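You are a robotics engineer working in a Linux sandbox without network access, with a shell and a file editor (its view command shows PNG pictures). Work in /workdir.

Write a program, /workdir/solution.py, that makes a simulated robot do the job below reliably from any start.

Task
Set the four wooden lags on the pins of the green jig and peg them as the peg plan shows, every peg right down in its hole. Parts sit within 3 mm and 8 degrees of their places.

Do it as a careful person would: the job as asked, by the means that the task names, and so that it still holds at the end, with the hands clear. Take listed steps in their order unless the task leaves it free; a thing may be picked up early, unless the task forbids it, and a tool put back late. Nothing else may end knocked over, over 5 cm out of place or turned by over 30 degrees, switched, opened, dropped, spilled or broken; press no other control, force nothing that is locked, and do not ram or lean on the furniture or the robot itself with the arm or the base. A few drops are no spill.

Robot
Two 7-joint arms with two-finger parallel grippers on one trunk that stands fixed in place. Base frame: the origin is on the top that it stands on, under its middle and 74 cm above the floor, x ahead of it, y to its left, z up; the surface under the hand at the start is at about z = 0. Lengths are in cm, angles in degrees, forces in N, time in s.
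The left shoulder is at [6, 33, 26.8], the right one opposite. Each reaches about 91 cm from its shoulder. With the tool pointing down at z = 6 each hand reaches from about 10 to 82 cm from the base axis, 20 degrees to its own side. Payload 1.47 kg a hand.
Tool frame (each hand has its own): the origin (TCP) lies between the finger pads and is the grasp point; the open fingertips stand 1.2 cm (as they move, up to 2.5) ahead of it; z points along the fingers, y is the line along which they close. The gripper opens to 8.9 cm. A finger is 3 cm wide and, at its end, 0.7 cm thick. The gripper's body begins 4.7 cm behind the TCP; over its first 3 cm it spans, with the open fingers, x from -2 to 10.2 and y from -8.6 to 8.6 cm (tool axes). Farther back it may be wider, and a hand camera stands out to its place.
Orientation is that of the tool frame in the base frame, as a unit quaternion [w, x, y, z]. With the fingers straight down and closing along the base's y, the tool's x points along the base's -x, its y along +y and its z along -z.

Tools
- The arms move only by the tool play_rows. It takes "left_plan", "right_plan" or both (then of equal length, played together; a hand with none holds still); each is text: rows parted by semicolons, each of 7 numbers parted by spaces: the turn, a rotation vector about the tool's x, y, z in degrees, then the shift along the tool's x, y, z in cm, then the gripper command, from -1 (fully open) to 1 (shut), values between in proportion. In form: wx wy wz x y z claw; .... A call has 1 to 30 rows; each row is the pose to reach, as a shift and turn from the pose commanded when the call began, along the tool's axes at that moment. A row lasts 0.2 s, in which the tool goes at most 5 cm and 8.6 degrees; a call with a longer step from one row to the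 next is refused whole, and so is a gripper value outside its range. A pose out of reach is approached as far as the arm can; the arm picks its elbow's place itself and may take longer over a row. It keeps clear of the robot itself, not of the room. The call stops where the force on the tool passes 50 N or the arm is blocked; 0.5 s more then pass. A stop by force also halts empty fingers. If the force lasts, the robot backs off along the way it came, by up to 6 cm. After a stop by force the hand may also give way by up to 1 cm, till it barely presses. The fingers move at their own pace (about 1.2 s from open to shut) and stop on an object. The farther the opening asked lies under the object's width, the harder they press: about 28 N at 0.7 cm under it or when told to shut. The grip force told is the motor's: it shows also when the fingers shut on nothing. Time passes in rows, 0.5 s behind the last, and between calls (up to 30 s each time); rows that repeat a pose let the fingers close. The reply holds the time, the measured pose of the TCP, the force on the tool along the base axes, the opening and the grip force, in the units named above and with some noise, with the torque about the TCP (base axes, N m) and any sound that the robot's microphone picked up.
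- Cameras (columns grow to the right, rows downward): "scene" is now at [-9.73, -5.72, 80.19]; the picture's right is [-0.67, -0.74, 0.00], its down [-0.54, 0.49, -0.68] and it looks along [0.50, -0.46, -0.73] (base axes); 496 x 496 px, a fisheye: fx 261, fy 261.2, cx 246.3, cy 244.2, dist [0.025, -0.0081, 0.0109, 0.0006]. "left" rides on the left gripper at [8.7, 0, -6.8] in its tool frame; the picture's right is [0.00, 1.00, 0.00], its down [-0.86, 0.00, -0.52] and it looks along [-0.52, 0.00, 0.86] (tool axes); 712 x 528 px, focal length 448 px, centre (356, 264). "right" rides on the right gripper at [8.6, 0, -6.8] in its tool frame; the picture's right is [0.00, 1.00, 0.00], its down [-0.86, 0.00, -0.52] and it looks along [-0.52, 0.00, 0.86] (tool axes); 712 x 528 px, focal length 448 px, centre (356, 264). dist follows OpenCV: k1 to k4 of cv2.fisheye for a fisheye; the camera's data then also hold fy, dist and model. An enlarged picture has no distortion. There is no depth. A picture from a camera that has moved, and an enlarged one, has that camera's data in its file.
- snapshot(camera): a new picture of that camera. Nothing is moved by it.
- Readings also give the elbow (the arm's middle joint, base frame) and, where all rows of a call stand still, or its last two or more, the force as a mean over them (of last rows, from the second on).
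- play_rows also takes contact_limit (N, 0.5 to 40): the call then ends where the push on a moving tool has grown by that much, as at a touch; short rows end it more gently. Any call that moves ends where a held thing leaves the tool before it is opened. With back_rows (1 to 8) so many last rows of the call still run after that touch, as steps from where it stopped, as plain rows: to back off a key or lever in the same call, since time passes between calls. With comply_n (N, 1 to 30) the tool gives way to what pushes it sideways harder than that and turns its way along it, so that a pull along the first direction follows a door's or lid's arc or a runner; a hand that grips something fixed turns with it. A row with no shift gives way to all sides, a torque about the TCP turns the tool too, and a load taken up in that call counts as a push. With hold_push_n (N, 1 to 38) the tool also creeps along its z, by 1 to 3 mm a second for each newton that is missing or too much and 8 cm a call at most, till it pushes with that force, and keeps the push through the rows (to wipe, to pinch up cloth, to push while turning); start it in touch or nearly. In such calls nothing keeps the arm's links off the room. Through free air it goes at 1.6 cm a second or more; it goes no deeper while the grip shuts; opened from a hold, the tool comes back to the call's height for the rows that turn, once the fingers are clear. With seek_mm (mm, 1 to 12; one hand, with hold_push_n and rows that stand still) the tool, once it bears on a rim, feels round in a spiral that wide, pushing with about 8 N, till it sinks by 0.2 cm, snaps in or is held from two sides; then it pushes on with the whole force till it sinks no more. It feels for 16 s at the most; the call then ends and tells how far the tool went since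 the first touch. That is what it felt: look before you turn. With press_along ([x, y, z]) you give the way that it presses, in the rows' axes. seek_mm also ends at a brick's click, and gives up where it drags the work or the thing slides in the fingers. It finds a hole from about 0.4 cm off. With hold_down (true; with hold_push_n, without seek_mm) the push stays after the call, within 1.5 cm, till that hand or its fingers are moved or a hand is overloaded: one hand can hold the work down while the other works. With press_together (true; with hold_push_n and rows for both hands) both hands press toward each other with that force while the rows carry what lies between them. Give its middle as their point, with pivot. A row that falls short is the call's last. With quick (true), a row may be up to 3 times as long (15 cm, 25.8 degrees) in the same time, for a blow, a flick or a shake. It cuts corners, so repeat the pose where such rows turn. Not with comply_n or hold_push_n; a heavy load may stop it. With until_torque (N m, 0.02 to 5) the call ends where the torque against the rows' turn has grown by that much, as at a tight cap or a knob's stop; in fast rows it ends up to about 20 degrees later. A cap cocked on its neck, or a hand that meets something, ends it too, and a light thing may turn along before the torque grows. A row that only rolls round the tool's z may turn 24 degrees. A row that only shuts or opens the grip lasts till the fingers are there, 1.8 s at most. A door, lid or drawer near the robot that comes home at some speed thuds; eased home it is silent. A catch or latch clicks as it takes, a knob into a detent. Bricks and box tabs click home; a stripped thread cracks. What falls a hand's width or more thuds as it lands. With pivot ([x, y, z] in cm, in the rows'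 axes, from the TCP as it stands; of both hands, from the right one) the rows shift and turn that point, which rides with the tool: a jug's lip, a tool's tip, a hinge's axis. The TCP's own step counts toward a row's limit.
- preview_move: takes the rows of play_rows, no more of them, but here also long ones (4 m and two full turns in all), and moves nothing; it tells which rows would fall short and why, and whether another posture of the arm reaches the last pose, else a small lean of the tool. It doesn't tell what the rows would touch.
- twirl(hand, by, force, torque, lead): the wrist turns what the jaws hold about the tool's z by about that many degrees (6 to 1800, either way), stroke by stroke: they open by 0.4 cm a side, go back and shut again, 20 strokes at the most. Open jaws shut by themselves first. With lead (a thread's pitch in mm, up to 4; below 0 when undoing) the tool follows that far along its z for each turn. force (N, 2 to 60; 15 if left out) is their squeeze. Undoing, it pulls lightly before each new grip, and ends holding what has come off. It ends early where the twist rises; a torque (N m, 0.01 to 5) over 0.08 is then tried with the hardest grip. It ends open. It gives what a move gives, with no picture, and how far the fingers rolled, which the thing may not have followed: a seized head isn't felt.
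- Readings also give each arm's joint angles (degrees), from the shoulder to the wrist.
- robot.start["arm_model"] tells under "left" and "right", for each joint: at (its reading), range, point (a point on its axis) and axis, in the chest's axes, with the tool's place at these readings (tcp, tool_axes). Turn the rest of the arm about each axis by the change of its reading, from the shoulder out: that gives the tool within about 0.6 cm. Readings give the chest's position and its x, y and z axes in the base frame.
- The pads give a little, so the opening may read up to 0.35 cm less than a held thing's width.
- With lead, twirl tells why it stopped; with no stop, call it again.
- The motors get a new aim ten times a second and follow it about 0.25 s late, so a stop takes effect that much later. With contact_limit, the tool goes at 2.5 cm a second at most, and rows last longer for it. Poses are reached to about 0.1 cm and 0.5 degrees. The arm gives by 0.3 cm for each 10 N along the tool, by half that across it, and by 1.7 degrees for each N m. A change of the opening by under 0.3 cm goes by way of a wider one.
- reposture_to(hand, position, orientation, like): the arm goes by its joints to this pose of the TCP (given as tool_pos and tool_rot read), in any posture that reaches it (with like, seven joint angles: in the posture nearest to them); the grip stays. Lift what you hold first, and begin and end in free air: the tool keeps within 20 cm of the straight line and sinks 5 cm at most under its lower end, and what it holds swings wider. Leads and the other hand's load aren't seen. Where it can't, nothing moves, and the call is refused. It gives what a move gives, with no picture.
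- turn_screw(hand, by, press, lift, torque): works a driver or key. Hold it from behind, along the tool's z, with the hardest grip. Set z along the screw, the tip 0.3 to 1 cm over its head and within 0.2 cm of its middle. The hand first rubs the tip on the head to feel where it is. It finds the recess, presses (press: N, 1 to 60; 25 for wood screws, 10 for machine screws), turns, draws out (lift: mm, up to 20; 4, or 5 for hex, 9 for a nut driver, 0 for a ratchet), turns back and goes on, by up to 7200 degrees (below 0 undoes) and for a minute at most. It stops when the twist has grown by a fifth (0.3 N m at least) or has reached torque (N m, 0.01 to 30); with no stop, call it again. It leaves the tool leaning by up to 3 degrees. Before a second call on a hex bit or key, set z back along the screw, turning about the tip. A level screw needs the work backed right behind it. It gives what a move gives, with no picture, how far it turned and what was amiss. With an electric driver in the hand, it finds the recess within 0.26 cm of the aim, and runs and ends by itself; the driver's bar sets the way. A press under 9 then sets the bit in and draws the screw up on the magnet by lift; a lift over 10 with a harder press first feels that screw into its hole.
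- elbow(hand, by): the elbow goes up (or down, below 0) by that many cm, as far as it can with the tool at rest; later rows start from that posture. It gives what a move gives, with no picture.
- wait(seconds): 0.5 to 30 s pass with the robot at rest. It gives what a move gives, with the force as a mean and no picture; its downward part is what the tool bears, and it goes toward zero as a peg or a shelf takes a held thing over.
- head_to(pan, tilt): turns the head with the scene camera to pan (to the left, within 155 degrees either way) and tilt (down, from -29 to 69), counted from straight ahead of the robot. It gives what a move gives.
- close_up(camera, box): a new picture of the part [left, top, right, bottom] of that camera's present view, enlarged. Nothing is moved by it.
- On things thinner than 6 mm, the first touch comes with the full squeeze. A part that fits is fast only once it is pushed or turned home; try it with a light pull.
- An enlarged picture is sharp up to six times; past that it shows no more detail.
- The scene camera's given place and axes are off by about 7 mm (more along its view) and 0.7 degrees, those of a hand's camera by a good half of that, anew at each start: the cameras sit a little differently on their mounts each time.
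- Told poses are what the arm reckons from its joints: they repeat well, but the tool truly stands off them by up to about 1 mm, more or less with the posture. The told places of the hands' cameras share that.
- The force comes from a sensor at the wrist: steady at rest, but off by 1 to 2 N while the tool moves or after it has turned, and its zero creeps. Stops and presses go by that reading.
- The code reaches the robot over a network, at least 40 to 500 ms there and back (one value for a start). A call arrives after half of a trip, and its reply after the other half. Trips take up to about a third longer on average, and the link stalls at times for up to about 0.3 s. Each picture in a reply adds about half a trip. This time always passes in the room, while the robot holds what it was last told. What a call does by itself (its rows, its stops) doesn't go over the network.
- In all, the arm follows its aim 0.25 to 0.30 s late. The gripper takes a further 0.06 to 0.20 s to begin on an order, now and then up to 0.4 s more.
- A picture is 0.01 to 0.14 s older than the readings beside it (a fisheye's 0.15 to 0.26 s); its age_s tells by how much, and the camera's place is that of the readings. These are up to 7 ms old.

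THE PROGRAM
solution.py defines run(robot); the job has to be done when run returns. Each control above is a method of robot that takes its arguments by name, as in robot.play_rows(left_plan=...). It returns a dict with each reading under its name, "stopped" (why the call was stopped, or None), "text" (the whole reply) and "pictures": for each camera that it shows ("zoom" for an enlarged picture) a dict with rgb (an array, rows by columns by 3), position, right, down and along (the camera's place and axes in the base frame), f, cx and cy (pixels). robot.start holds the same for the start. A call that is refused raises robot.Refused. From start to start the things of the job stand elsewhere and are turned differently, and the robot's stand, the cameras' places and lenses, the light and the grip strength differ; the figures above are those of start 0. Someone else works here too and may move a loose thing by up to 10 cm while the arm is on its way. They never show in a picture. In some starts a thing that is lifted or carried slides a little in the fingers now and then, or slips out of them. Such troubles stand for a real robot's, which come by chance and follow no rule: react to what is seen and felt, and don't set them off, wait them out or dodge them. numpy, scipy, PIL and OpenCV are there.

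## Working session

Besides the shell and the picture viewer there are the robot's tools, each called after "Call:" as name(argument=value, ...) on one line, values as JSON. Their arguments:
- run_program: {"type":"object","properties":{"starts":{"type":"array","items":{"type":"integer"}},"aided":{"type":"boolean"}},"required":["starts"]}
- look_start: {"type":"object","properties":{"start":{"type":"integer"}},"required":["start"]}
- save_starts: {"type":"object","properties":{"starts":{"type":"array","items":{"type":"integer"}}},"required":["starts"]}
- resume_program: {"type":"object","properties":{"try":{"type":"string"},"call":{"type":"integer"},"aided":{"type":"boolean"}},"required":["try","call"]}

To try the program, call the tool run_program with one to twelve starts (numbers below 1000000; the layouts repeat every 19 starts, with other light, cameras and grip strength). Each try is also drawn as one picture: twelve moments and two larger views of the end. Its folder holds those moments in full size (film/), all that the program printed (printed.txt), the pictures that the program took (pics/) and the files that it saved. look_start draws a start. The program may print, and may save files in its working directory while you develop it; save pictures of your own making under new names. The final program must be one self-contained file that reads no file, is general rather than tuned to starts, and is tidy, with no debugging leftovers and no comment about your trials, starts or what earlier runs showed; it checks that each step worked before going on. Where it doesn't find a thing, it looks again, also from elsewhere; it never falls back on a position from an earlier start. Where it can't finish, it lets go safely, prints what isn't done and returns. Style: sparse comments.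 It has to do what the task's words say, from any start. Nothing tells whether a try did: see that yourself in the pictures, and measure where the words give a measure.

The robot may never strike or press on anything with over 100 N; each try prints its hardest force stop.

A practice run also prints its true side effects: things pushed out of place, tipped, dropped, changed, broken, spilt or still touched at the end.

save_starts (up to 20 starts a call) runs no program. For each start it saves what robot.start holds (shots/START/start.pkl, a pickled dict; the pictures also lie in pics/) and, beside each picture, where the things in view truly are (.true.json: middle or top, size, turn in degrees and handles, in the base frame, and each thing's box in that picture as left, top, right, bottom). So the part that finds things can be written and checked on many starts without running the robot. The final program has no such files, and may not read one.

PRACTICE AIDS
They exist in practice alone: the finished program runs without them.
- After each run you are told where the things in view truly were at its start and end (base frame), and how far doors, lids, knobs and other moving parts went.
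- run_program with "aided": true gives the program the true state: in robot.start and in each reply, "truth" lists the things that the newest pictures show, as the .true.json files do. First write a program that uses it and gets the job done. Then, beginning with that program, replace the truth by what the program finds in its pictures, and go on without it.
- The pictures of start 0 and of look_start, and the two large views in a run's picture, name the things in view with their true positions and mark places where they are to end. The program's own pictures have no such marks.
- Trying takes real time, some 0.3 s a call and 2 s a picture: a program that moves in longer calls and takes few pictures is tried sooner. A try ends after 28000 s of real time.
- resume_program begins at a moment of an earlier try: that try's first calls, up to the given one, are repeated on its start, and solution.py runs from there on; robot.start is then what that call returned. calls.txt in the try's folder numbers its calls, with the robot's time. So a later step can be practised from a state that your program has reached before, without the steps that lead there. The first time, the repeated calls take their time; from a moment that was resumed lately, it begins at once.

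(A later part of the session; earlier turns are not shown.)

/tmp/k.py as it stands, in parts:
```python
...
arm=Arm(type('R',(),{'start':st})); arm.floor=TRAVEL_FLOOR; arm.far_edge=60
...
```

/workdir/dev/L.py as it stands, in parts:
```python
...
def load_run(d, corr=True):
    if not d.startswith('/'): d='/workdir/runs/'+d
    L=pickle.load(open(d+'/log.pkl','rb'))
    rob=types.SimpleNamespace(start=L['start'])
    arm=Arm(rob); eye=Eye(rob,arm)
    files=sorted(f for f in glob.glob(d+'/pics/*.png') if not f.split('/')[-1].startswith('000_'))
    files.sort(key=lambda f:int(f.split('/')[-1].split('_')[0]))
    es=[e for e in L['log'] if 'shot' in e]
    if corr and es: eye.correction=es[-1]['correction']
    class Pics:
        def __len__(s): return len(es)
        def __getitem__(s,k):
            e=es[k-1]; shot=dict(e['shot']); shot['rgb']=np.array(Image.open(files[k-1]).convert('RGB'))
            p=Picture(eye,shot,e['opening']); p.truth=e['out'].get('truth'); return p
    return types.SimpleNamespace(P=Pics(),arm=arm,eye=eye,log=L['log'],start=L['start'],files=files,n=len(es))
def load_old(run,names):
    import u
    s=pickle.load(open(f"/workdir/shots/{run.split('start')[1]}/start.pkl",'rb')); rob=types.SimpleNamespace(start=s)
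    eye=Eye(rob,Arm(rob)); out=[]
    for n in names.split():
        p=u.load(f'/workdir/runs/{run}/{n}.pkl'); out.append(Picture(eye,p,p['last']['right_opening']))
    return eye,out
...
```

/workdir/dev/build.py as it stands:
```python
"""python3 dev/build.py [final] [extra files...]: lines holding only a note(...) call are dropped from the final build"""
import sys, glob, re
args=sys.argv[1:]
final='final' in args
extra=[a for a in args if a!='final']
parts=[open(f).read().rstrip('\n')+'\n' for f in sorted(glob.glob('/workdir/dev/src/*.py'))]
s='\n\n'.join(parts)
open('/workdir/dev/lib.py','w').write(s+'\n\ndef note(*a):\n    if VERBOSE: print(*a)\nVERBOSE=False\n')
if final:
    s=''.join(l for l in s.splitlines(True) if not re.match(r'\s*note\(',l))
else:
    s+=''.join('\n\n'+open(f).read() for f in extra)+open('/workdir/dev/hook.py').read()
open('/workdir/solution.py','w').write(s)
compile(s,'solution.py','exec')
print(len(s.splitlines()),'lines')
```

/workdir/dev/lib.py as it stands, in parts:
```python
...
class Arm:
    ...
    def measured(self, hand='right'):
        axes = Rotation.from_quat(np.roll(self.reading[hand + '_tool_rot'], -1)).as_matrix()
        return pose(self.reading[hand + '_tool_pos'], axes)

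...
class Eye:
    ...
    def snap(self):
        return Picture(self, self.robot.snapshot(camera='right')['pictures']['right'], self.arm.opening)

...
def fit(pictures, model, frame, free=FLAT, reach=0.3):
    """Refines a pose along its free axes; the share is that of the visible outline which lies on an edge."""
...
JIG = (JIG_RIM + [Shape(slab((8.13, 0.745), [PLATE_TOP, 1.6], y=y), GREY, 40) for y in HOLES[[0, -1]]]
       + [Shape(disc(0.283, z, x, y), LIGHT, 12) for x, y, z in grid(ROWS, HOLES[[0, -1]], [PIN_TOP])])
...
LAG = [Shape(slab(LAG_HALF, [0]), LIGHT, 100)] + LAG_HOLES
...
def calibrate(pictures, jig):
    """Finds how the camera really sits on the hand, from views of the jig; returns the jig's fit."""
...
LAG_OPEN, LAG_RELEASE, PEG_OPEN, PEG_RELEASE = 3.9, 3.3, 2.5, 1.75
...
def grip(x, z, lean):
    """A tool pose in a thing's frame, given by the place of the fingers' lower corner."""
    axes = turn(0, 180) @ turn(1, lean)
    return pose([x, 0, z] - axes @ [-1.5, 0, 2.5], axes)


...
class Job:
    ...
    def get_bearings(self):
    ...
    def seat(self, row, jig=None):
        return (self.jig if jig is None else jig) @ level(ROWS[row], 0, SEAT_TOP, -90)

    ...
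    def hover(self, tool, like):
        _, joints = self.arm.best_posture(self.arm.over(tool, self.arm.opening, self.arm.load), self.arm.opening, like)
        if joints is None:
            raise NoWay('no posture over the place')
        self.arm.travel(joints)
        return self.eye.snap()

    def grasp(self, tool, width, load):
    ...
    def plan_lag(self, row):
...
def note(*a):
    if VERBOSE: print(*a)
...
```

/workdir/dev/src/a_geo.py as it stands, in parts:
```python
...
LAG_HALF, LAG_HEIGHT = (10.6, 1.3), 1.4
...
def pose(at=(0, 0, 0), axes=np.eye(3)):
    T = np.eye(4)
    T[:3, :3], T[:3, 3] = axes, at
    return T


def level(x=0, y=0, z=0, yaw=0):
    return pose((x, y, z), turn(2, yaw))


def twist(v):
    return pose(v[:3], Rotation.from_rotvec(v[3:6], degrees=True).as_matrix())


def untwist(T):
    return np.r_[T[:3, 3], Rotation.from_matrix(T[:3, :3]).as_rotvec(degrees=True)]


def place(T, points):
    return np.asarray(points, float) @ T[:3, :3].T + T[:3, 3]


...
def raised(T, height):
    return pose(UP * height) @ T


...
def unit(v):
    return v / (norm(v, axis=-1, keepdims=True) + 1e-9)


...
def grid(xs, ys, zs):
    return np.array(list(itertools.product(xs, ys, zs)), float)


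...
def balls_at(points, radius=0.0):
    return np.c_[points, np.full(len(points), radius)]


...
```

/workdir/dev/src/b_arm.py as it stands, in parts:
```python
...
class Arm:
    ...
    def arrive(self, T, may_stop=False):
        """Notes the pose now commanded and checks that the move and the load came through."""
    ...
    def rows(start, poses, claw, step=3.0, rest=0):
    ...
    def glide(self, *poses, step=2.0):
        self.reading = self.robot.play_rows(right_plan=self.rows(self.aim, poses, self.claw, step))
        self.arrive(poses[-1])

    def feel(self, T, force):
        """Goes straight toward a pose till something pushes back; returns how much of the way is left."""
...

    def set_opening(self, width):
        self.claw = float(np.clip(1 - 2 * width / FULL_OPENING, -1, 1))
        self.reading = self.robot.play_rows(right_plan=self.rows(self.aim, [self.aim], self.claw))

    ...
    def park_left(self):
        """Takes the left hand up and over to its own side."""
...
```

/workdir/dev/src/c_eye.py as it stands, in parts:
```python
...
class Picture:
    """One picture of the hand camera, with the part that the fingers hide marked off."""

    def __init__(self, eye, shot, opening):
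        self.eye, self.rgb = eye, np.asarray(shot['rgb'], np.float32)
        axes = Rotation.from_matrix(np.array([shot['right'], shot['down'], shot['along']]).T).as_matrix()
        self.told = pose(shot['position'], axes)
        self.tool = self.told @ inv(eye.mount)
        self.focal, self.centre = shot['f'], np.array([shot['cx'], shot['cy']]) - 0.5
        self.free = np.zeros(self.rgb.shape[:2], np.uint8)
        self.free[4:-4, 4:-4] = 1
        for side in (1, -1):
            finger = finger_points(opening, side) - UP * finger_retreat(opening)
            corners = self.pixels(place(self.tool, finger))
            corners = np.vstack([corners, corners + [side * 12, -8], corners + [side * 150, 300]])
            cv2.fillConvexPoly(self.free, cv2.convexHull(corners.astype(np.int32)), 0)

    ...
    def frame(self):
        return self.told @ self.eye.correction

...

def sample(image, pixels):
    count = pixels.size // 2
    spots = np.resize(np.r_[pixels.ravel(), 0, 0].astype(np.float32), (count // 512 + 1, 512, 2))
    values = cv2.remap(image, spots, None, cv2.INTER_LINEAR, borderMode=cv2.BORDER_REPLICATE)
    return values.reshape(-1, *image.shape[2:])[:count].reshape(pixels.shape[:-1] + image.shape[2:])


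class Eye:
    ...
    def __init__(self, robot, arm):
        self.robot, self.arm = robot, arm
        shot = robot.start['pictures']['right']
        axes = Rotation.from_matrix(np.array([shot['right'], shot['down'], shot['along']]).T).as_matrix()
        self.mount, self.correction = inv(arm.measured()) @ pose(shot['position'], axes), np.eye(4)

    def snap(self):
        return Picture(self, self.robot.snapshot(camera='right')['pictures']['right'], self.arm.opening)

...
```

View /workdir/v/a.png

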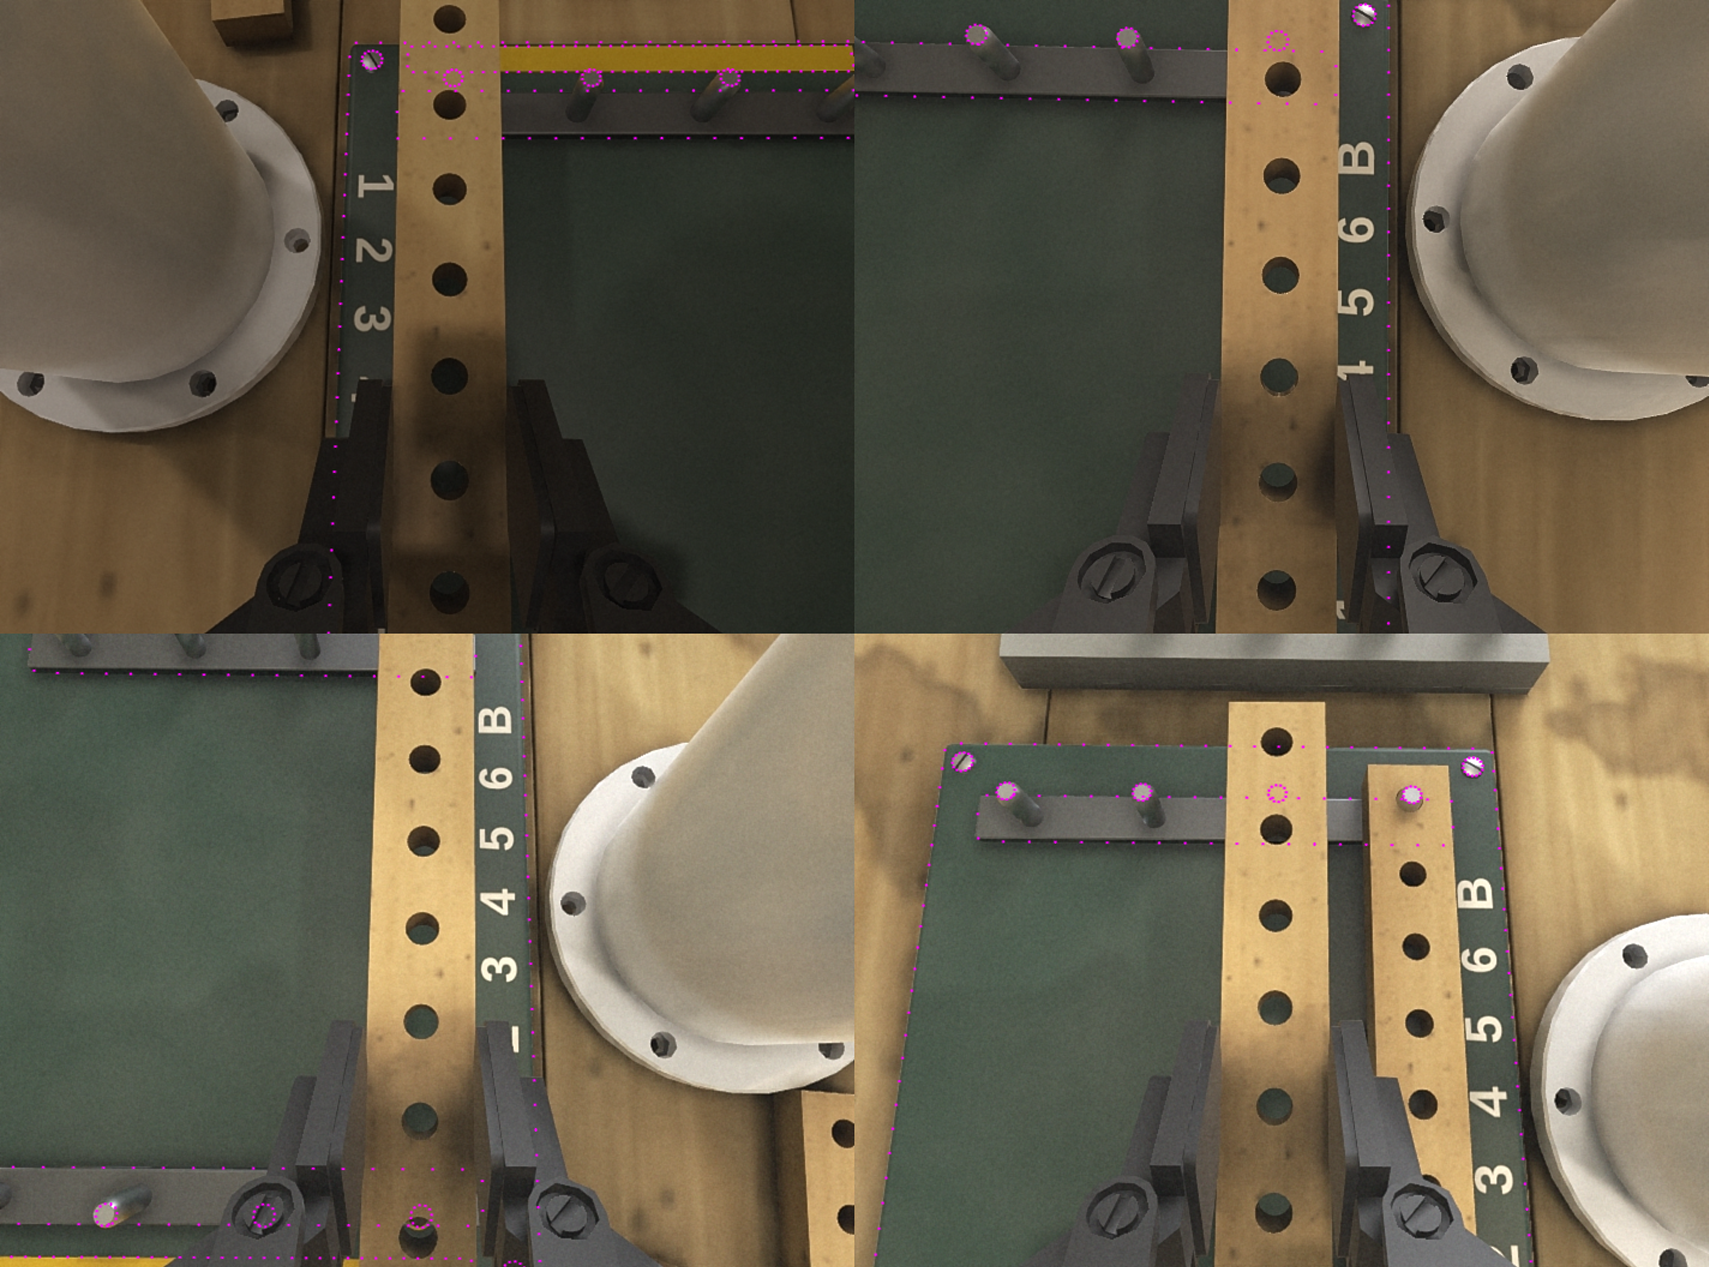

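```bash
cd /workdir && cat > dev/track.py <<'E'
import sys; sys.path.insert(0,'/workdir/dev')
from L import *
R=load_run(sys.argv[1]); a,b=int(sys.argv[2]),int(sys.argv[3])
def P(pos,q): return pose(pos,Rotation.from_quat(np.roll(q,-1)).as_matrix())
aim=None
for e in R.log[:b]:
    if 'out' not in e: continue
    o=e['out']; kw=e['kw']
    if 'shot' in e:
        sh=e['shot']; T=pose(sh['position'],Rotation.from_matrix(np.array([sh['right'],sh['down'],sh['along']]).T).as_matrix())@inv(R.eye.mount)
        if e['n']>=a: print(e['n'],'   pic',(T[:3,3]-M[:3,3]).round(2))
        continue
    if 'right_tool_pos' not in o: continue
    M=P(o['right_tool_pos'],o['right_tool_rot'])
    if e['name']=='reposture_to': aim=P(kw['position'],kw['orientation'])
    elif 'right_plan' in kw and aim is not None:
        v=np.array(kw['right_plan'].split(';')[-1].split(),float); new=aim@twist(np.r_[v[3:6],v[:3]])
        if o['stopped']: w=unit(new[:3,3]-aim[:3,3]); new=pose(w*((M[:3,3]-new[:3,3])@w))@new
        aim=new
    if aim is not None and e['n']>=a: print(e['n'],e['name'][:4],'C' if 'contact_limit' in kw else ' ',aim[:3,3].round(2),'err',(M[:3,3]-aim[:3,3]).round(2),untwist(M@inv(aim))[3:].round(2),o['right_joint angles'],o['right_wrist_force'])
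E
python3 dev/track.py 010_start5 17 44; python3 dev/track.py 010_start4 43 54
```

```text
17 repo   [ 33.96 -13.1    8.79] err [ 0.01 -0.06  0.01] [-0.02  0.15  0.18] [5.0, -12.8, 15.2, 162.6, 81.5, 40.6, -133.7] [-0.8, 0.7, -0.1]
18    pic [-0.15  0.12 -0.  ]
19 play   [ 33.99 -12.98   8.29] err [-0.01 -0.02 -0.03] [-0.02  0.15  0.12] [5.2, -11.3, 15.4, 162.2, 82.9, 39.9, -135.3] [-0.4, 0.7, 0.0]
20 play C [ 33.99 -12.98   3.06] err [-0.01  0.01 -0.04] [-0.02  0.    0.07] [5.5, 2.7, 15.6, 158.8, 94.9, 36.0, -151.6] [-0.1, 0.0, 0.1]
21 play   [ 33.99 -12.98   3.06] err [-0.02  0.01 -0.03] [0.01 0.12 0.2 ] [5.5, 2.6, 15.6, 158.8, 94.9, 36.0, -151.6] [-0.2, 0.1, 0.4]
22 play   [ 33.99 -12.98   9.16] err [-0.07  0.01 -0.01] [-0.1   0.08  0.09] [5.5, -13.7, 15.2, 162.7, 81.0, 40.7, -132.6] [-0.3, 0.1, -0.6]
23 repo   [ 24.72 -41.24  11.7 ] err [-0.01 -0.08  0.04] [ 0.07  0.09 -0.11] [-33.4, -22.0, -19.0, 160.4, 21.3, 69.8, -154.4] [0.4, 0.0, -0.4]
24 repo   [ 16.57 -40.91   9.16] err [-0.01 -0.01 -0.01] [-0.01  0.01 -0.16] [-44.9, -21.6, -22.2, 165.6, 10.4, 73.0, -159.2] [0.0, 0.0, -0.6]
25    pic [-0.13  0.12 -0.02]
26 play   [ 16.53 -40.71   6.93] err [-0.1   0.06 -0.04] [ 0.07  0.01 -0.08] [-43.2, -15.9, -22.6, 166.3, 11.8, 67.7, -161.1] [-0.1, 0.3, -0.5]
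27 play C [ 16.53 -40.71   6.45] err [-0.01 -0.02  0.  ] [-0.    0.09 -0.05] [-42.7, -14.5, -22.8, 166.2, 12.5, 66.7, -161.8] [-0.2, -0.4, 0.8]
28 play   [ 16.53 -40.71   7.43] err [-0.05  0.02 -0.03] [-0.08  0.01 -0.07] [-43.3, -17.2, -22.6, 166.1, 11.3, 69.0, -160.4] [-0.4, -0.1, -0.4]
29    pic [-0.16  0.05 -0.03]
30 play   [ 16.56 -40.75   6.93] err [ 0.05 -0.04  0.01] [-0.17 -0.08 -0.12] [-42.7, -15.5, -22.6, 165.8, 11.9, 67.9, -160.6] [0.1, -0.2, -0.6]
31 play C [ 16.56 -40.75   6.43] err [ 0.01 -0.04 -0.  ] [-0.17 -0.02 -0.27] [-42.4, -14.1, -22.9, 165.9, 12.5, 66.7, -161.4] [0.3, -0.2, 0.1]
32 play   [ 16.56 -40.75   7.43] err [-0.01 -0.01 -0.03] [-0.09 -0.   -0.1 ] [-42.8, -16.8, -22.6, 165.8, 11.4, 69.1, -159.9] [0.1, -0.3, -0.7]
33    pic [-0.14  0.09 -0.03]
34 play   [ 16.54 -40.74   6.93] err [ 0.01 -0.04  0.03] [-0.24  0.03 -0.1 ] [-42.5, -15.7, -22.8, 165.9, 11.8, 68.0, -160.5] [0.0, 0.2, -0.7]
35 play C [ 16.54 -40.74   6.43] err [ 0.   -0.02  0.  ] [ 0.06  0.03 -0.11] [-42.1, -13.9, -23.2, 165.8, 12.5, 66.9, -161.5] [0.2, 0.3, 1.9]
36 play   [ 16.54 -40.74   7.43] err [-0.07 -0.02 -0.03] [-0.09  0.03 -0.11] [-42.7, -16.7, -23.0, 165.8, 11.2, 69.1, -160.0] [-0.3, -0.5, -0.6]
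37    pic [-0.17  0.09 -0.01]
38 play   [ 16.52 -40.75   6.92] err [-0.03 -0.02  0.  ] [-0.26  0.12 -0.12] [-42.4, -15.4, -23.2, 165.8, 11.7, 68.0, -160.7] [0.0, -0.3, -0.5]
39 play C [ 16.52 -40.75   6.44] err [-0.05 -0.03  0.  ] [-0.08  0.09 -0.05] [-42.0, -13.9, -23.5, 165.8, 12.3, 66.9, -161.6] [0.2, -0.3, -0.1]
40 play   [ 16.52 -40.75   7.42] err [-0.07  0.01 -0.02] [-0.11  0.11 -0.12] [-42.5, -16.5, -23.3, 165.7, 11.2, 69.2, -160.1] [0.1, 0.0, -0.4]
41    pic [-0.14  0.1  -0.04]
42 play   [ 16.54 -40.73   6.92] err [-0.07 -0.06  0.01] [-0.14 -0.12 -0.  ] [-42.2, -15.3, -23.5, 165.7, 11.7, 68.0, -160.8] [0.2, 0.0, -0.2]
43 play C [ 16.54 -40.73   6.44] err [-0.05 -0.03 -0.  ] [-0.06 -0.04  0.02] [-41.8, -13.9, -23.7, 165.8, 12.3, 66.9, -161.6] [-0.1, -0.1, 0.2]
44 play   [ 16.54 -40.73   7.42] err [-0.11 -0.04 -0.03] [-0.17 -0.09 -0.08] [-42.3, -16.6, -23.5, 165.7, 11.2, 69.2, -160.1] [0.2, 0.0, -0.6]
43 repo   [ 21.   -43.07   9.2 ] err [-0.02  0.    0.03] [0.   0.28 0.17] [-51.4, -30.1, 0.2, 168.2, 17.0, 63.1, -152.0] [-1.2, 0.5, 1.4]
44    pic [0.08 0.12 0.08]
45 play   [ 20.97 -42.94   7.15] err [-0.05  0.05  0.03] [ 0.02  0.11 -0.25] [-50.6, -26.9, -0.6, 170.3, 18.6, 57.4, -153.8] [-1.0, 0.4, 1.2]
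46 play C [ 20.97 -42.94   6.29] err [-0.06 -0.05  0.  ] [ 0.02  0.24 -0.06] [-50.1, -24.5, -0.9, 170.6, 19.0, 54.9, -154.6] [-1.2, -1.0, -0.9]
47 play   [ 20.97 -42.94   7.65] err [-0.   -0.03  0.05] [ 0.02  0.11 -0.25] [-50.4, -27.8, -1.0, 169.9, 18.0, 58.7, -153.2] [0.0, 0.1, -0.4]
48    pic [0.09 0.12 0.06]
49 play   [ 20.95 -42.94   7.15] err [-0.07  0.03 -0.  ] [ 0.04 -0.2  -0.2 ] [-50.2, -27.1, -1.5, 170.6, 18.4, 57.2, -154.1] [-0.3, -0.1, -0.4]
50 play C [ 20.95 -42.94   6.36] err [-0.06 -0.03  0.  ] [ 0.13  0.02 -0.07] [-49.7, -24.8, -1.7, 170.7, 18.8, 55.0, -154.8] [0.3, 0.4, -0.7]
51 play   [ 20.95 -42.94   7.65] err [-0.09 -0.01 -0.07] [ 0.03 -0.07 -0.01] [-50.0, -27.9, -1.8, 170.2, 17.8, 58.4, -153.6] [-0.1, 0.3, -0.5]
52    pic [0.09 0.13 0.07]
53 play   [ 20.96 -42.92   7.15] err [-0.02 -0.01 -0.02] [ 0.15 -0.09 -0.06] [-49.7, -26.7, -1.8, 170.4, 18.2, 57.0, -153.9] [0.0, 0.3, -1.0]
54 play C [ 20.96 -42.92   6.29] err [-0.07 -0.09  0.  ] [ 0.07 -0.17 -0.08] [-49.2, -24.7, -2.2, 170.7, 18.6, 54.7, -154.6] [-0.7, -0.7, -0.8]
```

```bash
cd /workdir && python3 - <<'E'
import sys; sys.path.insert(0,'/workdir/dev')
from L import *
def P(pos,q): return pose(pos,Rotation.from_quat(np.roll(q,-1)).as_matrix())
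for s in range(6):
    R=load_run(f'010_start{s}'); D=[]
    for e in R.log:
        o=e.get('out',{})
        if 'right_tool_pos' in o: M=P(o['right_tool_pos'],o['right_tool_rot'])
        if 'shot' in e:
            sh=e['shot']; D.append(untwist(inv(M)@pose(sh['position'],Rotation.from_matrix(np.array([sh['right'],sh['down'],sh['along']]).T).as_matrix())@inv(R.eye.mount)))
    D=np.array(D); print(s,R.eye.mount[:3,3],D.mean(0),D.std(0))
    if s==5: print(D[:12])
E
```

```text
0 [ 8.73  -0.027 -6.94 ] [-0.004 -0.009  0.039 -0.144  0.101  0.002] [0.037 0.051 0.023 0.073 0.076 0.056]
1 [ 8.66 -0.05 -6.89] [ 0.079  0.002  0.029  0.078 -0.032 -0.034] [0.037 0.035 0.033 0.088 0.067 0.078]
2 [ 8.69  -0.116 -6.92 ] [ 0.13   0.126  0.052 -0.028  0.097 -0.01 ] [0.073 0.058 0.042 0.093 0.105 0.077]
3 [ 8.59 -0.04 -6.91] [ 0.15   0.062  0.031 -0.061  0.054 -0.04 ] [0.053 0.084 0.044 0.059 0.098 0.058]
4 [ 8.58  0.01 -6.88] [ 0.167  0.024 -0.013  0.088  0.067  0.013] [0.05  0.073 0.04  0.105 0.092 0.076]
5 [ 8.76  0.04 -6.96] [ 0.006 -0.09   0.05  -0.039 -0.019  0.009] [0.066 0.069 0.043 0.071 0.087 0.079]
[[ 0.076 -0.01   0.095 -0.168 -0.004  0.06 ]
 [ 0.002  0.035  0.048 -0.017 -0.059  0.107]
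 [-0.064  0.032  0.012 -0.064 -0.134  0.074]
 [ 0.003 -0.075 -0.004 -0.028  0.087  0.021]
 [-0.234 -0.077  0.022  0.044  0.011 -0.004]
 [-0.039 -0.138  0.032 -0.038 -0.022  0.081]
 [-0.014  0.104  0.036 -0.076  0.015 -0.003]
 [ 0.075 -0.167  0.072 -0.053  0.014 -0.003]
 [ 0.071 -0.134  0.096  0.008  0.007  0.014]
 [ 0.02  -0.16   0.06  -0.076 -0.005  0.031]
 [ 0.046 -0.139  0.085 -0.094 -0.07   0.059]
 [ 0.055 -0.165  0.074  0.023 -0.024 -0.033]]
```

```bash
cd /workdir && python3 - <<'E'
s=open('/workdir/dev/src/c_eye.py').read()
s=s.replace('''    def __init__(self, eye, shot, opening):
        self.eye, self.rgb = eye, np.asarray(shot['rgb'], np.float32)
        axes = Rotation.from_matrix(np.array([shot['right'], shot['down'], shot['along']]).T).as_matrix()
        self.told = pose(shot['position'], axes)
        self.tool = self.told @ inv(eye.mount)
''','''    def __init__(self, eye, shot, reading):
        self.eye, self.rgb, opening = eye, np.asarray(shot['rgb'], np.float32), reading['right_opening']
        self.tool = pose(reading['right_tool_pos'], (camera_pose(shot) @ inv(eye.mount))[:3, :3])
''').replace("return self.told @ self.eye.correction","return self.tool @ self.eye.mount @ self.eye.correction")
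s=s.replace('''        shot = robot.start['pictures']['right']
        axes = Rotation.from_matrix(np.array([shot['right'], shot['down'], shot['along']]).T).as_matrix()
        self.mount, self.correction = inv(arm.measured()) @ pose(shot['position'], axes), np.eye(4)
''','''        self.mount = inv(arm.measured()) @ camera_pose(robot.start['pictures']['right'])
        self.correction = np.eye(4)
''').replace("['right'], self.arm.opening)","['right'], self.arm.reading)")
s=s.replace('''def sample(''','''def camera_pose(shot):
    axes = np.array([shot['right'], shot['down'], shot['along']]).T
    return pose(shot['position'], Rotation.from_matrix(axes).as_matrix())


def sample(''')
open('/workdir/dev/src/c_eye.py','w').write(s)
s=open('/workdir/dev/L.py').read()
s=s.replace("    es=[e for e in L['log'] if 'shot' in e]\n","""    last=L['start']
    for e in L['log']:
        if 'right_tool_pos' in e.get('out',{}): last=e['out']
        e['last']=last
    es=[e for e in L['log'] if 'shot' in e]
""").replace("Picture(eye,shot,e['opening'])","Picture(eye,shot,e['last'])").replace("p['last']['right_opening']","p['last']")
open('/workdir/dev/L.py','w').write(s)
E
python3 dev/build.py; python3 - <<'E'
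import sys; sys.path.insert(0,'/workdir/dev')
from L import *
for s,jy in enumerate((-43,-33,-28,-33,-43,-38)):
    R=load_run(f'010_start{s}',False); P=[R.P[k] for k in (2,5,6,7)]
    f=calibrate(P,level(23,jy)); print(s,'%.2f'%f.share,untwist(f.frame)[[0,1,5]],untwist(R.eye.correction))
    print('    ',[ (untwist(inv(f.frame)@fit([p],JIG,f.frame).frame)[[0,1,5]]).round(2).tolist() for p in P+[R.P[9]]])
    l=[l for l in open(f'runs/010_start{s}/notes.txt') if ' LAG ' in l][0]; h=l.split('hold [')[1]; hp=np.array(h.split(']')[0].split(),float); lean=float(h.split(']')[1].split()[0])
    hold=pose(hp,grip(0,0,lean)[:3,:3]); p=R.P[9]; g=fit([p],LAG,p.tool@inv(hold),(0,1,2,4,5),.6); print('     held %.2f'%g.share,untwist(hold@inv(p.tool)@g.frame))
E
```

```text
1149 lines
0 0.87 [ 23.011 -43.03   -0.033] [-0.144 -0.348  0.959  0.111 -0.125 -0.061]
     [[0.02, 0.01, -0.02], [-0.04, 0.0, 0.09], [0.0, 0.0, -0.01], [0.0, -0.01, -0.02], [-0.07, -0.0, 0.08]]
     held 0.92 [-0.073  0.014 -0.058  0.    -0.248  0.261]
1 0.86 [ 23.046 -33.007  -0.084] [ 0.275 -0.108  0.238 -0.346 -0.267  0.098]
     [[-0.04, -0.01, 0.0], [0.05, -0.01, -0.02], [-0.01, -0.0, -0.02], [0.01, 0.01, 0.04], [-0.04, -0.03, -0.04]]
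     held 0.89 [-0.071 -0.052 -0.005 -0.     0.555 -0.105]
2 0.84 [ 22.987 -28.036   0.34 ] [ 0.052  0.176  0.358  0.182  0.43  -0.636]
     [[0.04, 0.0, -0.02], [-0.04, -0.01, 0.01], [0.0, 0.01, -0.02], [0.0, -0.0, 0.0], [-0.05, 0.03, 0.14]]
     held 0.95 [-0.126  0.017 -0.052 -0.     0.047 -0.136]
3 0.86 [ 23.012 -33.002  -0.217] [ 0.318 -0.329 -0.309 -0.107 -0.349 -0.042]
     [[0.03, 0.02, -0.04], [-0.02, 0.02, -0.04], [0.02, -0.0, 0.01], [-0.01, -0.03, 0.0], [-0.08, -0.06, 0.04]]
     held 0.96 [-0.129 -0.09  -0.083 -0.001  0.218 -0.592]
4 0.76 [ 23.021 -42.99    0.164] [ 0.275 -0.076 -0.264  0.439  0.023 -0.037]
     [[0.01, 0.02, 0.03], [0.0, 0.0, 0.06], [0.0, -0.0, -0.01], [-0.01, -0.01, -0.04], [-0.02, 0.0, -0.01]]
     held 0.93 [-0.089 -0.009 -0.072  0.    -0.36  -0.005]
5 0.83 [ 22.988 -37.998   0.154] [-0.619  0.064  0.382  0.047  0.389 -0.373]
     [[0.01, 0.01, -0.02], [-0.02, -0.01, 0.05], [0.0, 0.01, -0.02], [0.01, -0.01, 0.01], [-0.03, 0.04, 0.02]]
     held 0.95 [-0.104 -0.033 -0.029 -0.     0.162 -0.236]
```

```bash
cd /workdir && python3 - <<'E'
s=open('/workdir/dev/src/b_arm.py').read()
s=s.replace('''    def set_opening(''','''    def feel_round(self, force, width):
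        """Bears down on a rim and feels round in a spiral till the held part sinks."""
        self.reading = self.robot.play_rows(right_plan=self.rows(self.aim, [self.aim], self.claw), hold_push_n=force,
                                            seek_mm=10 * width, press_along=(-self.aim[2, :3]).tolist())
        self.arrive(self.measured(), may_stop=True)

    def set_opening(''')
open('/workdir/dev/src/b_arm.py','w').write(s)
E
cat > dev/p_seek.py <<'E'
def run(robot):
    job = Job(robot); arm = job.arm
    arm.park_left(); job.get_bearings()
    row = 0
    hold, up, down = job.plan_lag(row)
    expected = up.tool @ inv(hold)
    arm.set_opening(LAG_OPEN)
    picture = job.hover(up.tool, up.joints)
    lag = fit([picture], LAG, expected, reach=0.5)
    body = balls_at(place(inv(hold), grid(np.linspace(-10.6, 10.6, 12), [-1.3, 1.3], [-LAG_HEIGHT])))
    job.grasp(lag.frame @ hold, 2 * LAG_HALF[1], body)
    end = inv(job.seat(row)) @ down.tool @ inv(hold)
    picture = job.hover(down.tool, down.joints)
    def T():
        t = max([t for t in arm.reading['truth'] if 'lag' in t['name']], key=lambda t: t['centre'][2])
        return f"{t['centre']} {t['yaw']} {t['tilt']} {t['foot_top_z']}"
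    for dx, dy, dyaw, F in [(0, 0, 0, 4), (.1, 0, 0, 16), (0, .1, 0, 16), (-.1, 0, 0, 4), (0, -.1, 0, 4), (.25, 0, 0, 4), (0, .25, 0, 4), (-.2, -.2, 0, 4), (0, 0, .8, 4), (0, .1, -.7, 4)]:
        lag = fit([picture], LAG, picture.tool @ inv(hold), (0, 1, 2, 4, 5), 0.6)
        jig = fit([picture], JIG, job.jig, reach=0.25)
        note('held', lag.share, untwist(hold @ inv(picture.tool) @ lag.frame), 'jig', jig.share, untwist(inv(job.jig) @ jig.frame)[[0, 1, 5]])
        hold = inv(lag.frame) @ picture.tool
        goal = job.seat(row, jig.frame) @ level(dx, dy, 0, dyaw) @ end @ hold
        arm.glide(raised(goal, 2.3))
        left = arm.feel(raised(goal, -0.3), F) - 0.3
        note('DOWN', (dx, dy, dyaw, F), left, T(), arm.reading['right_wrist_force'])
        if left > .3:
            arm.feel_round(14, .4)
            note('  seek', arm.measured()[:3, 3] - goal[:3, 3], T(), arm.reading['right_wrist_force'], arm.reading['stopped'], '|', arm.reading['text'][:250].split('time')[0])
        arm.glide(raised(arm.aim, goal[2, 3] + 3 - arm.aim[2, 3]), step=0.8)
        note('  up', arm.measured()[:3, 3] - arm.aim[:3, 3])
        picture = job.eye.snap()
E
python3 dev/build.py dev/p_seek.py
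```

```text
1188 lines
```

Call:
run_program(starts=[4,5], aided=true)

```text
start 4: the program ran to its end; ended at 118 s after 60 calls; force stops 0; side effects: lag3 is still touched; picture: runs/011_start4/film.png
truly, at the start (base frame, cm): dobby lag middle [13.0, -11.3, 0.7], turned -87.0 degrees; black peg middle [13.0, -60.5, 2.2], turned -90.0 degrees; black peg middle [13.0, -64.5, 2.2], turned -90.0 degrees; black peg middle [13.0, -68.5, 2.2], turned -90.0 degrees; red peg middle [29.0, -64.5, 2.2], turned -90.0 degrees; dobby lag middle [18.0, -16.5, 0.7], turned -90.0 degrees; black peg middle [17.0, -60.5, 2.2], turned -90.0 degrees; black peg middle [17.0, -64.5, 2.2], turned -90.0 degrees; black peg middle [17.0, -68.5, 2.2], turned -90.0 degrees; dobby lag middle [24.2, -15.4, 0.7], turned -84.0 degrees; black peg middle [21.0, -60.5, 2.2], turned -90.0 degrees; black peg middle [21.0, -64.5, 2.2], turned -90.0 degrees; black peg middle [21.0, -68.5, 2.2], turned -90.0 degrees; dobby lag middle [35.0, -13.0, 0.7], turned -110.0 degrees; black peg middle [25.0, -60.5, 2.2], turned -90.0 degrees; black peg middle [25.0, -64.5, 2.2], turned -90.0 degrees
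truly, at the end (base frame, cm): dobby lag middle [13.0, -11.3, 0.7], turned -87.0 degrees; dobby lag middle [18.0, -16.5, 0.7], turned -90.0 degrees; dobby lag middle [24.2, -15.4, 0.7], turned -84.0 degrees; dobby lag middle [16.4, -42.8, 4.4], turned -92.0 degrees; peg plan middle [46.2, -52.1, 13.3], turned -101.0 degrees
Traceback (most recent call last):
  File "solution.py", line 1180, in run
    _run(r)
    ~~~~^^^
  File "solution.py", line 1116, in run
    arm.glide(raised(arm.aim, goal[2, 3] + 3 - arm.aim[2, 3]), step=0.8)
    ~~~~~~~~~^^^^^^^^^^^^^^^^^^^^^^^^^^^^^^^^^^^^^^^^^^^^^^^^^^^^^^^^^^^
  File "solution.py", line 402, in glide
    self.arrive(poses[-1])
    ~~~~~~~~~~~^^^^^^^^^^^
  File "solution.py", line 384, in arrive
    raise Setback(f"a move fell short: {self.reading['stopped']}")
<run_path>.Setback: a move fell short: None

start 5: the program ran to its end; ended at 148 s after 66 calls; force stops 0; side effects: none; picture: runs/011_start5/film.png
truly, at the start (base frame, cm): dobby lag middle [8.1, -14.2, 0.7], turned -83.0 degrees; black peg middle [13.0, -55.5, 2.2], turned -90.0 degrees; black peg middle [13.0, -59.5, 2.2], turned -90.0 degrees; black peg middle [13.0, -63.5, 2.2], turned -90.0 degrees; red peg middle [29.0, -59.5, 2.2], turned -90.0 degrees; dobby lag middle [17.3, -10.3, 0.7], turned -90.0 degrees; black peg middle [17.0, -55.5, 2.2], turned -90.0 degrees; black peg middle [17.0, -59.5, 2.2], turned -90.0 degrees; black peg middle [17.0, -63.5, 2.2], turned -90.0 degrees; dobby lag middle [23.2, -11.2, 0.7], turned -90.0 degrees; black peg middle [21.0, -55.5, 2.2], turned -90.0 degrees; black peg middle [21.0, -59.5, 2.2], turned -90.0 degrees; black peg middle [21.0, -63.5, 2.2], turned -90.0 degrees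; dobby lag middle [34.4, -10.2, 0.7], turned -96.0 degrees; black peg middle [25.0, -55.5, 2.2], turned -90.0 degrees; black peg middle [25.0, -59.5, 2.2], turned -90.0 degrees
truly, at the end (base frame, cm): dobby lag middle [8.1, -14.2, 0.7], turned -83.0 degrees; dobby lag middle [17.3, -10.3, 0.7], turned -90.0 degrees; dobby lag middle [23.2, -11.2, 0.7], turned -90.0 degrees; dobby lag middle [16.3, -38.0, 3.3], turned -93.0 degrees; peg plan middle [46.2, -48.8, 13.3], turned -94.0 degrees
Traceback (most recent call last):
  File "solution.py", line 1180, in run
    _run(r)
    ~~~~^^^
  File "solution.py", line 1116, in run
    arm.glide(raised(arm.aim, goal[2, 3] + 3 - arm.aim[2, 3]), step=0.8)
    ~~~~~~~~~^^^^^^^^^^^^^^^^^^^^^^^^^^^^^^^^^^^^^^^^^^^^^^^^^^^^^^^^^^^
  File "solution.py", line 402, in glide
    self.arrive(poses[-1])
    ~~~~~~~~~~~^^^^^^^^^^^
  File "solution.py", line 384, in arrive
    raise Setback(f"a move fell short: {self.reading['stopped']}")
<run_path>.Setback: a move fell short: None
```

```bash
cd /workdir; for s in 4 5; do tail -n +5 runs/011_start$s/notes.txt | cut -c1-330; echo; done
```

```text
[52s c25 p9] held 0.91 [-0.05 -0.02 -0.07  0.   -0.1   0.05] jig 0.68 [-0.04  0.01 -0.05]
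[57s c27 p9] DOWN (0, 0, 0, 4) -0.08 [16.7, -43.0, 2.3] -90.0 0 [1.6, 3.0] [-0.1, 0.1, 0.0]
[58s c28 p9]   up [-0.1   0.02  0.  ]
[58s c29 p10] held 0.94 [-0.   -0.   -0.   -0.   -0.09  0.04] jig 0.65 [-0.06  0.03 -0.04]
[63s c31 p10] DOWN (0.1, 0, 0, 16) -0.06 [16.7, -43.1, 2.3] -90.0 0 [1.6, 3.0] [-1.1, 1.6, 6.9]
[64s c32 p10]   up [-0.    0.    0.03]
[64s c33 p11] held 0.95 [-0.   -0.    0.    0.   -0.1   0.02] jig 0.66 [-0.02  0.02 -0.05]
[68s c35 p11] DOWN (0, 0.1, 0, 16) -0.06 [16.7, -43.0, 2.3] -90.0 0 [1.6, 3.0] [-0.6, 1.3, 6.1]
[70s c36 p11]   up [0.01 0.02 0.  ]
[70s c37 p12] held 0.96 [-0.    0.    0.01  0.   -0.05 -0.03] jig 0.65 [-0.03 -0.01 -0.02]
[75s c39 p12] DOWN (-0.1, 0, 0, 4) -0.05 [16.7, -42.9, 2.3] -90.0 0 [1.6, 3.0] [0.2, -1.1, -0.5]
[76s c40 p12]   up [-0.05  0.02 -0.  ]
[76s c41 p13] held 0.94 [-0.   -0.    0.   -0.   -0.08  0.02] jig 0.66 [-0.03 -0.   -0.04]
[79s c43 p13] DOWN (0, -0.1, 0, 4) 1.75 [16.6, -43.0, 4.1] -90.0 0 [3.3, 4.9] [0.2, 0.2, -0.9]
[87s c44 p13]   seek [ 0.17  0.02 -0.11] [16.7, -43.0, 2.3] -90.0 0 [1.6, 3.0] [0.1, 0.6, 2.3] stopped in row 1 (right hand): it sank and bears again, or is held from two sides; the commanded pose is now the measured one | 
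[88s c45 p13]   up [0.01 0.04 0.02]
[88s c46 p14] held 0.95 [-0.01  0.    0.03 -0.   -0.24 -0.19] jig 0.66 [-0.02  0.02 -0.04]
[91s c48 p14] DOWN (0.25, 0, 0, 4) 1.76 [16.7, -43.2, 4.1] -90.0 0 [3.4, 4.8] [-0.4, 0.1, -0.2]
[96s c49 p14]   seek [ 0.08  0.14 -0.12] [16.7, -43.0, 2.3] -90.0 0 [1.6, 3.0] [-0.3, -0.7, 1.6] stopped in row 1 (right hand): it sank and bears again, or is held from two sides; the commanded pose is now the measured one | 
[97s c50 p14]   up [-0.06  0.01 -0.04]
[97s c51 p15] held 0.95 [ 0.01 -0.    0.06 -0.    0.21  0.13] jig 0.67 [-0.03 -0.   -0.03]
[100s c53 p15] DOWN (0, 0.25, 0, 4) 1.74 [16.9, -43.0, 4.1] -90.0 0 [3.4, 4.8] [0.2, 0.2, 0.4]
[106s c54 p15]   seek [-0.24 -0.02 -0.13] [16.7, -42.9, 2.3] -90.0 0 [1.6, 3.0] [-0.2, -0.4, 2.1] stopped in row 1 (right hand): it sank and bears again, or is held from two sides; the commanded pose is now the measured one | 
[108s c55 p15]   up [-0.05 -0.03  0.  ]
[108s c56 p16] held 0.96 [-0.01 -0.01  0.06  0.    1.23  0.18] jig 0.66 [-0.09 -0.03 -0.07]
[111s c58 p16] DOWN (-0.2, -0.2, 0, 4) 1.73 [16.4, -42.8, 4.1] -90.0 0 [3.4, 4.8] [0.2, -0.1, 0.4]
[117s c59 p16]   seek [ 0.15 -0.04  0.82] [16.5, -43.0, 3.3] -91.0 5 [1.6, 4.9] [0.1, -0.8, 0.0] stopped in row 1 (right hand): it sank and bears again, or is held from two sides; the commanded pose is now the measured one | 
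[118s c60 p16] Traceback (most recent call last):
  File "solution.py", line 1180, in run
    _run(r)
    ~~~~^^^
  File "solution.py", line 1116, in run
    arm.glide(raised(arm.aim, goal[2, 3] + 3 - arm.aim[2, 3]), step=0.8)
    ~~~~~~~~~^^^^^^^^^^^^^^^^^^^^^^^^^^^^^^^^^^^^^^^^^^^^^^^^^^^^^^^^^^^
  File "solution.py", line 402, in glide
    self.arrive(poses[-1])
    ~~~~~~~~~~~^^^^^^^^^^^
  File "solution.py", line 384, in arrive
    raise Setback(f"a move fell short: {self.reading['stopped']}")
<run_path>.Setback: a move fell short: None

[118s c60 p16] END cpu 3.30

[54s c25 p9] held 0.93 [ 0.01 -0.02 -0.05  0.    0.09  0.4 ] jig 0.66 [-0.05 -0.    0.01]
[57s c27 p9] DOWN (0, 0, 0, 4) 1.59 [16.6, -38.0, 4.0] -90.0 0 [3.2, 4.7] [-0.1, -0.1, -0.7]
[76s c28 p9]   seek [ 0.09  0.1  -0.25] [16.7, -38.0, 2.3] -90.0 0 [1.6, 3.0] [0.6, 0.7, 5.4] None | 
[78s c29 p9]   up [-0.01  0.05 -0.2 ]
[78s c30 p10] held 0.94 [-0.09 -0.04  0.14 -0.    1.35 -1.24] jig 0.62 [-0.03  0.04  0.08]
[82s c32 p10] DOWN (0.1, 0, 0, 16) 0.71 [16.6, -38.0, 3.3] -89.0 5 [1.7, 4.9] [-0.1, -0.3, 0.2]
[89s c33 p10]   seek [ 0.02  0.26 -0.02] [16.7, -38.0, 2.3] -90.0 0 [1.6, 3.0] [0.4, -0.1, 0.0] stopped in row 1 (right hand): it sank and bears again, or is held from two sides; the commanded pose is now the measured one | 
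[90s c34 p10]   up [-0.02 -0.03 -0.06]
[90s c35 p11] held 0.93 [-0.08  0.01  0.2  -0.   -4.27  0.38] jig 0.66 [-0.03 -0.01  0.08]
[94s c37 p11] DOWN (0, 0.1, 0, 16) -0.06 [16.7, -38.0, 2.3] -90.0 0 [1.6, 3.0] [-2.1, 2.8, 13.5]
[96s c38 p11]   up [ 0.04 -0.03 -0.04]
[96s c39 p12] held 0.95 [ 0.01  0.   -0.01  0.    0.4  -0.  ] jig 0.65 [-0.01  0.01  0.1 ]
[100s c41 p12] DOWN (-0.1, 0, 0, 4) -0.06 [16.7, -38.0, 2.3] -90.0 0 [1.6, 3.0] [0.2, 0.1, 0.9]
[102s c42 p12]   up [ 0.04 -0.04 -0.02]
[102s c43 p13] held 0.97 [ 0.    0.   -0.01  0.    0.29  0.1 ] jig 0.68 [-0.02  0.04  0.07]
[105s c45 p13] DOWN (0, -0.1, 0, 4) 1.63 [16.6, -38.0, 4.1] -89.0 1 [3.1, 5.0] [0.0, -0.3, -0.6]
[112s c46 p13]   seek [ 0.12  0.01 -0.09] [16.7, -38.0, 2.3] -90.0 0 [1.6, 3.0] [-0.2, -0.4, 0.1] stopped in row 1 (right hand): it sank and bears again, or is held from two sides; the commanded pose is now the measured one | 
[113s c47 p13]   up [-0.04  0.    0.01]
[113s c48 p14] held 0.96 [-0.04  0.01  0.08  0.   -0.87  0.37] jig 0.62 [-0.03  0.03  0.09]
[116s c50 p14] DOWN (0.25, 0, 0, 4) 1.73 [16.6, -38.2, 4.1] -90.0 0 [3.4, 4.8] [0.0, 0.2, 0.2]
[121s c51 p14]   seek [ 0.01  0.2  -0.05] [16.7, -38.1, 2.3] -90.0 0 [1.6, 3.0] [0.3, -0.2, 1.0] stopped in row 1 (right hand): it sank and bears again, or is held from two sides; the commanded pose is now the measured one | 
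[122s c52 p14]   up [-0.01 -0.03 -0.03]
[122s c53 p15] held 0.95 [-0.01  0.    0.03 -0.   -0.36 -0.  ] jig 0.64 [-0.02  0.02  0.07]
[125s c55 p15] DOWN (0, 0.25, 0, 4) 1.74 [16.9, -38.0, 4.1] -90.0 0 [3.4, 4.8] [0.1, -0.1, -0.2]
[130s c56 p15]   seek [-0.19  0.02 -0.07] [16.7, -38.0, 2.3] -90.0 0 [1.6, 3.0] [-0.1, 0.0, -0.4] stopped in row 1 (right hand): it sank and bears again, or is held from two sides; the commanded pose is now the measured one | 
[131s c57 p15]   up [-0.03 -0.02 -0.02]
[131s c58 p16] held 0.97 [-0.   -0.    0.01  0.    0.19 -0.05] jig 0.65 [-0.05 -0.02  0.07]
[134s c60 p16] DOWN (-0.2, -0.2, 0, 4) 1.73 [16.4, -37.9, 4.1] -90.0 0 [3.4, 4.8] [0.4, -0.2, 0.0]
[140s c61 p16]   seek [ 0.13 -0.34  0.63] [16.5, -38.0, 3.3] -89.0 5 [1.6, 4.9] [0.1, 0.0, 0.9] stopped in row 1 (right hand): it sank and bears again, or is held from two sides; the commanded pose is now the measured one | 
[142s c62 p16]   up [-0.06 -0.04 -0.49]
[142s c63 p17] held 0.96 [-0.26  0.01 -0.87 -0.   -6.28  0.45] jig 0.60 [-0.   -0.04  0.07]
[146s c65 p17] DOWN (0, 0, 0.8, 4) 0.14 [16.7, -38.1, 2.4] -90.0 1 [1.6, 3.1] [0.2, 0.4, -0.4]
[148s c66 p17] Traceback (most recent call last):
  File "solution.py", line 1180, in run
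    _run(r)
    ~~~~^^^
  File "solution.py", line 1116, in run
    arm.glide(raised(arm.aim, goal[2, 3] + 3 - arm.aim[2, 3]), step=0.8)
    ~~~~~~~~~^^^^^^^^^^^^^^^^^^^^^^^^^^^^^^^^^^^^^^^^^^^^^^^^^^^^^^^^^^^
  File "solution.py", line 402, in glide
    self.arrive(poses[-1])
    ~~~~~~~~~~~^^^^^^^^^^^
  File "solution.py", line 384, in arrive
    raise Setback(f"a move fell short: {self.reading['stopped']}")
<run_path>.Setback: a move fell short: None

[148s c66 p17] END cpu 3.34
```

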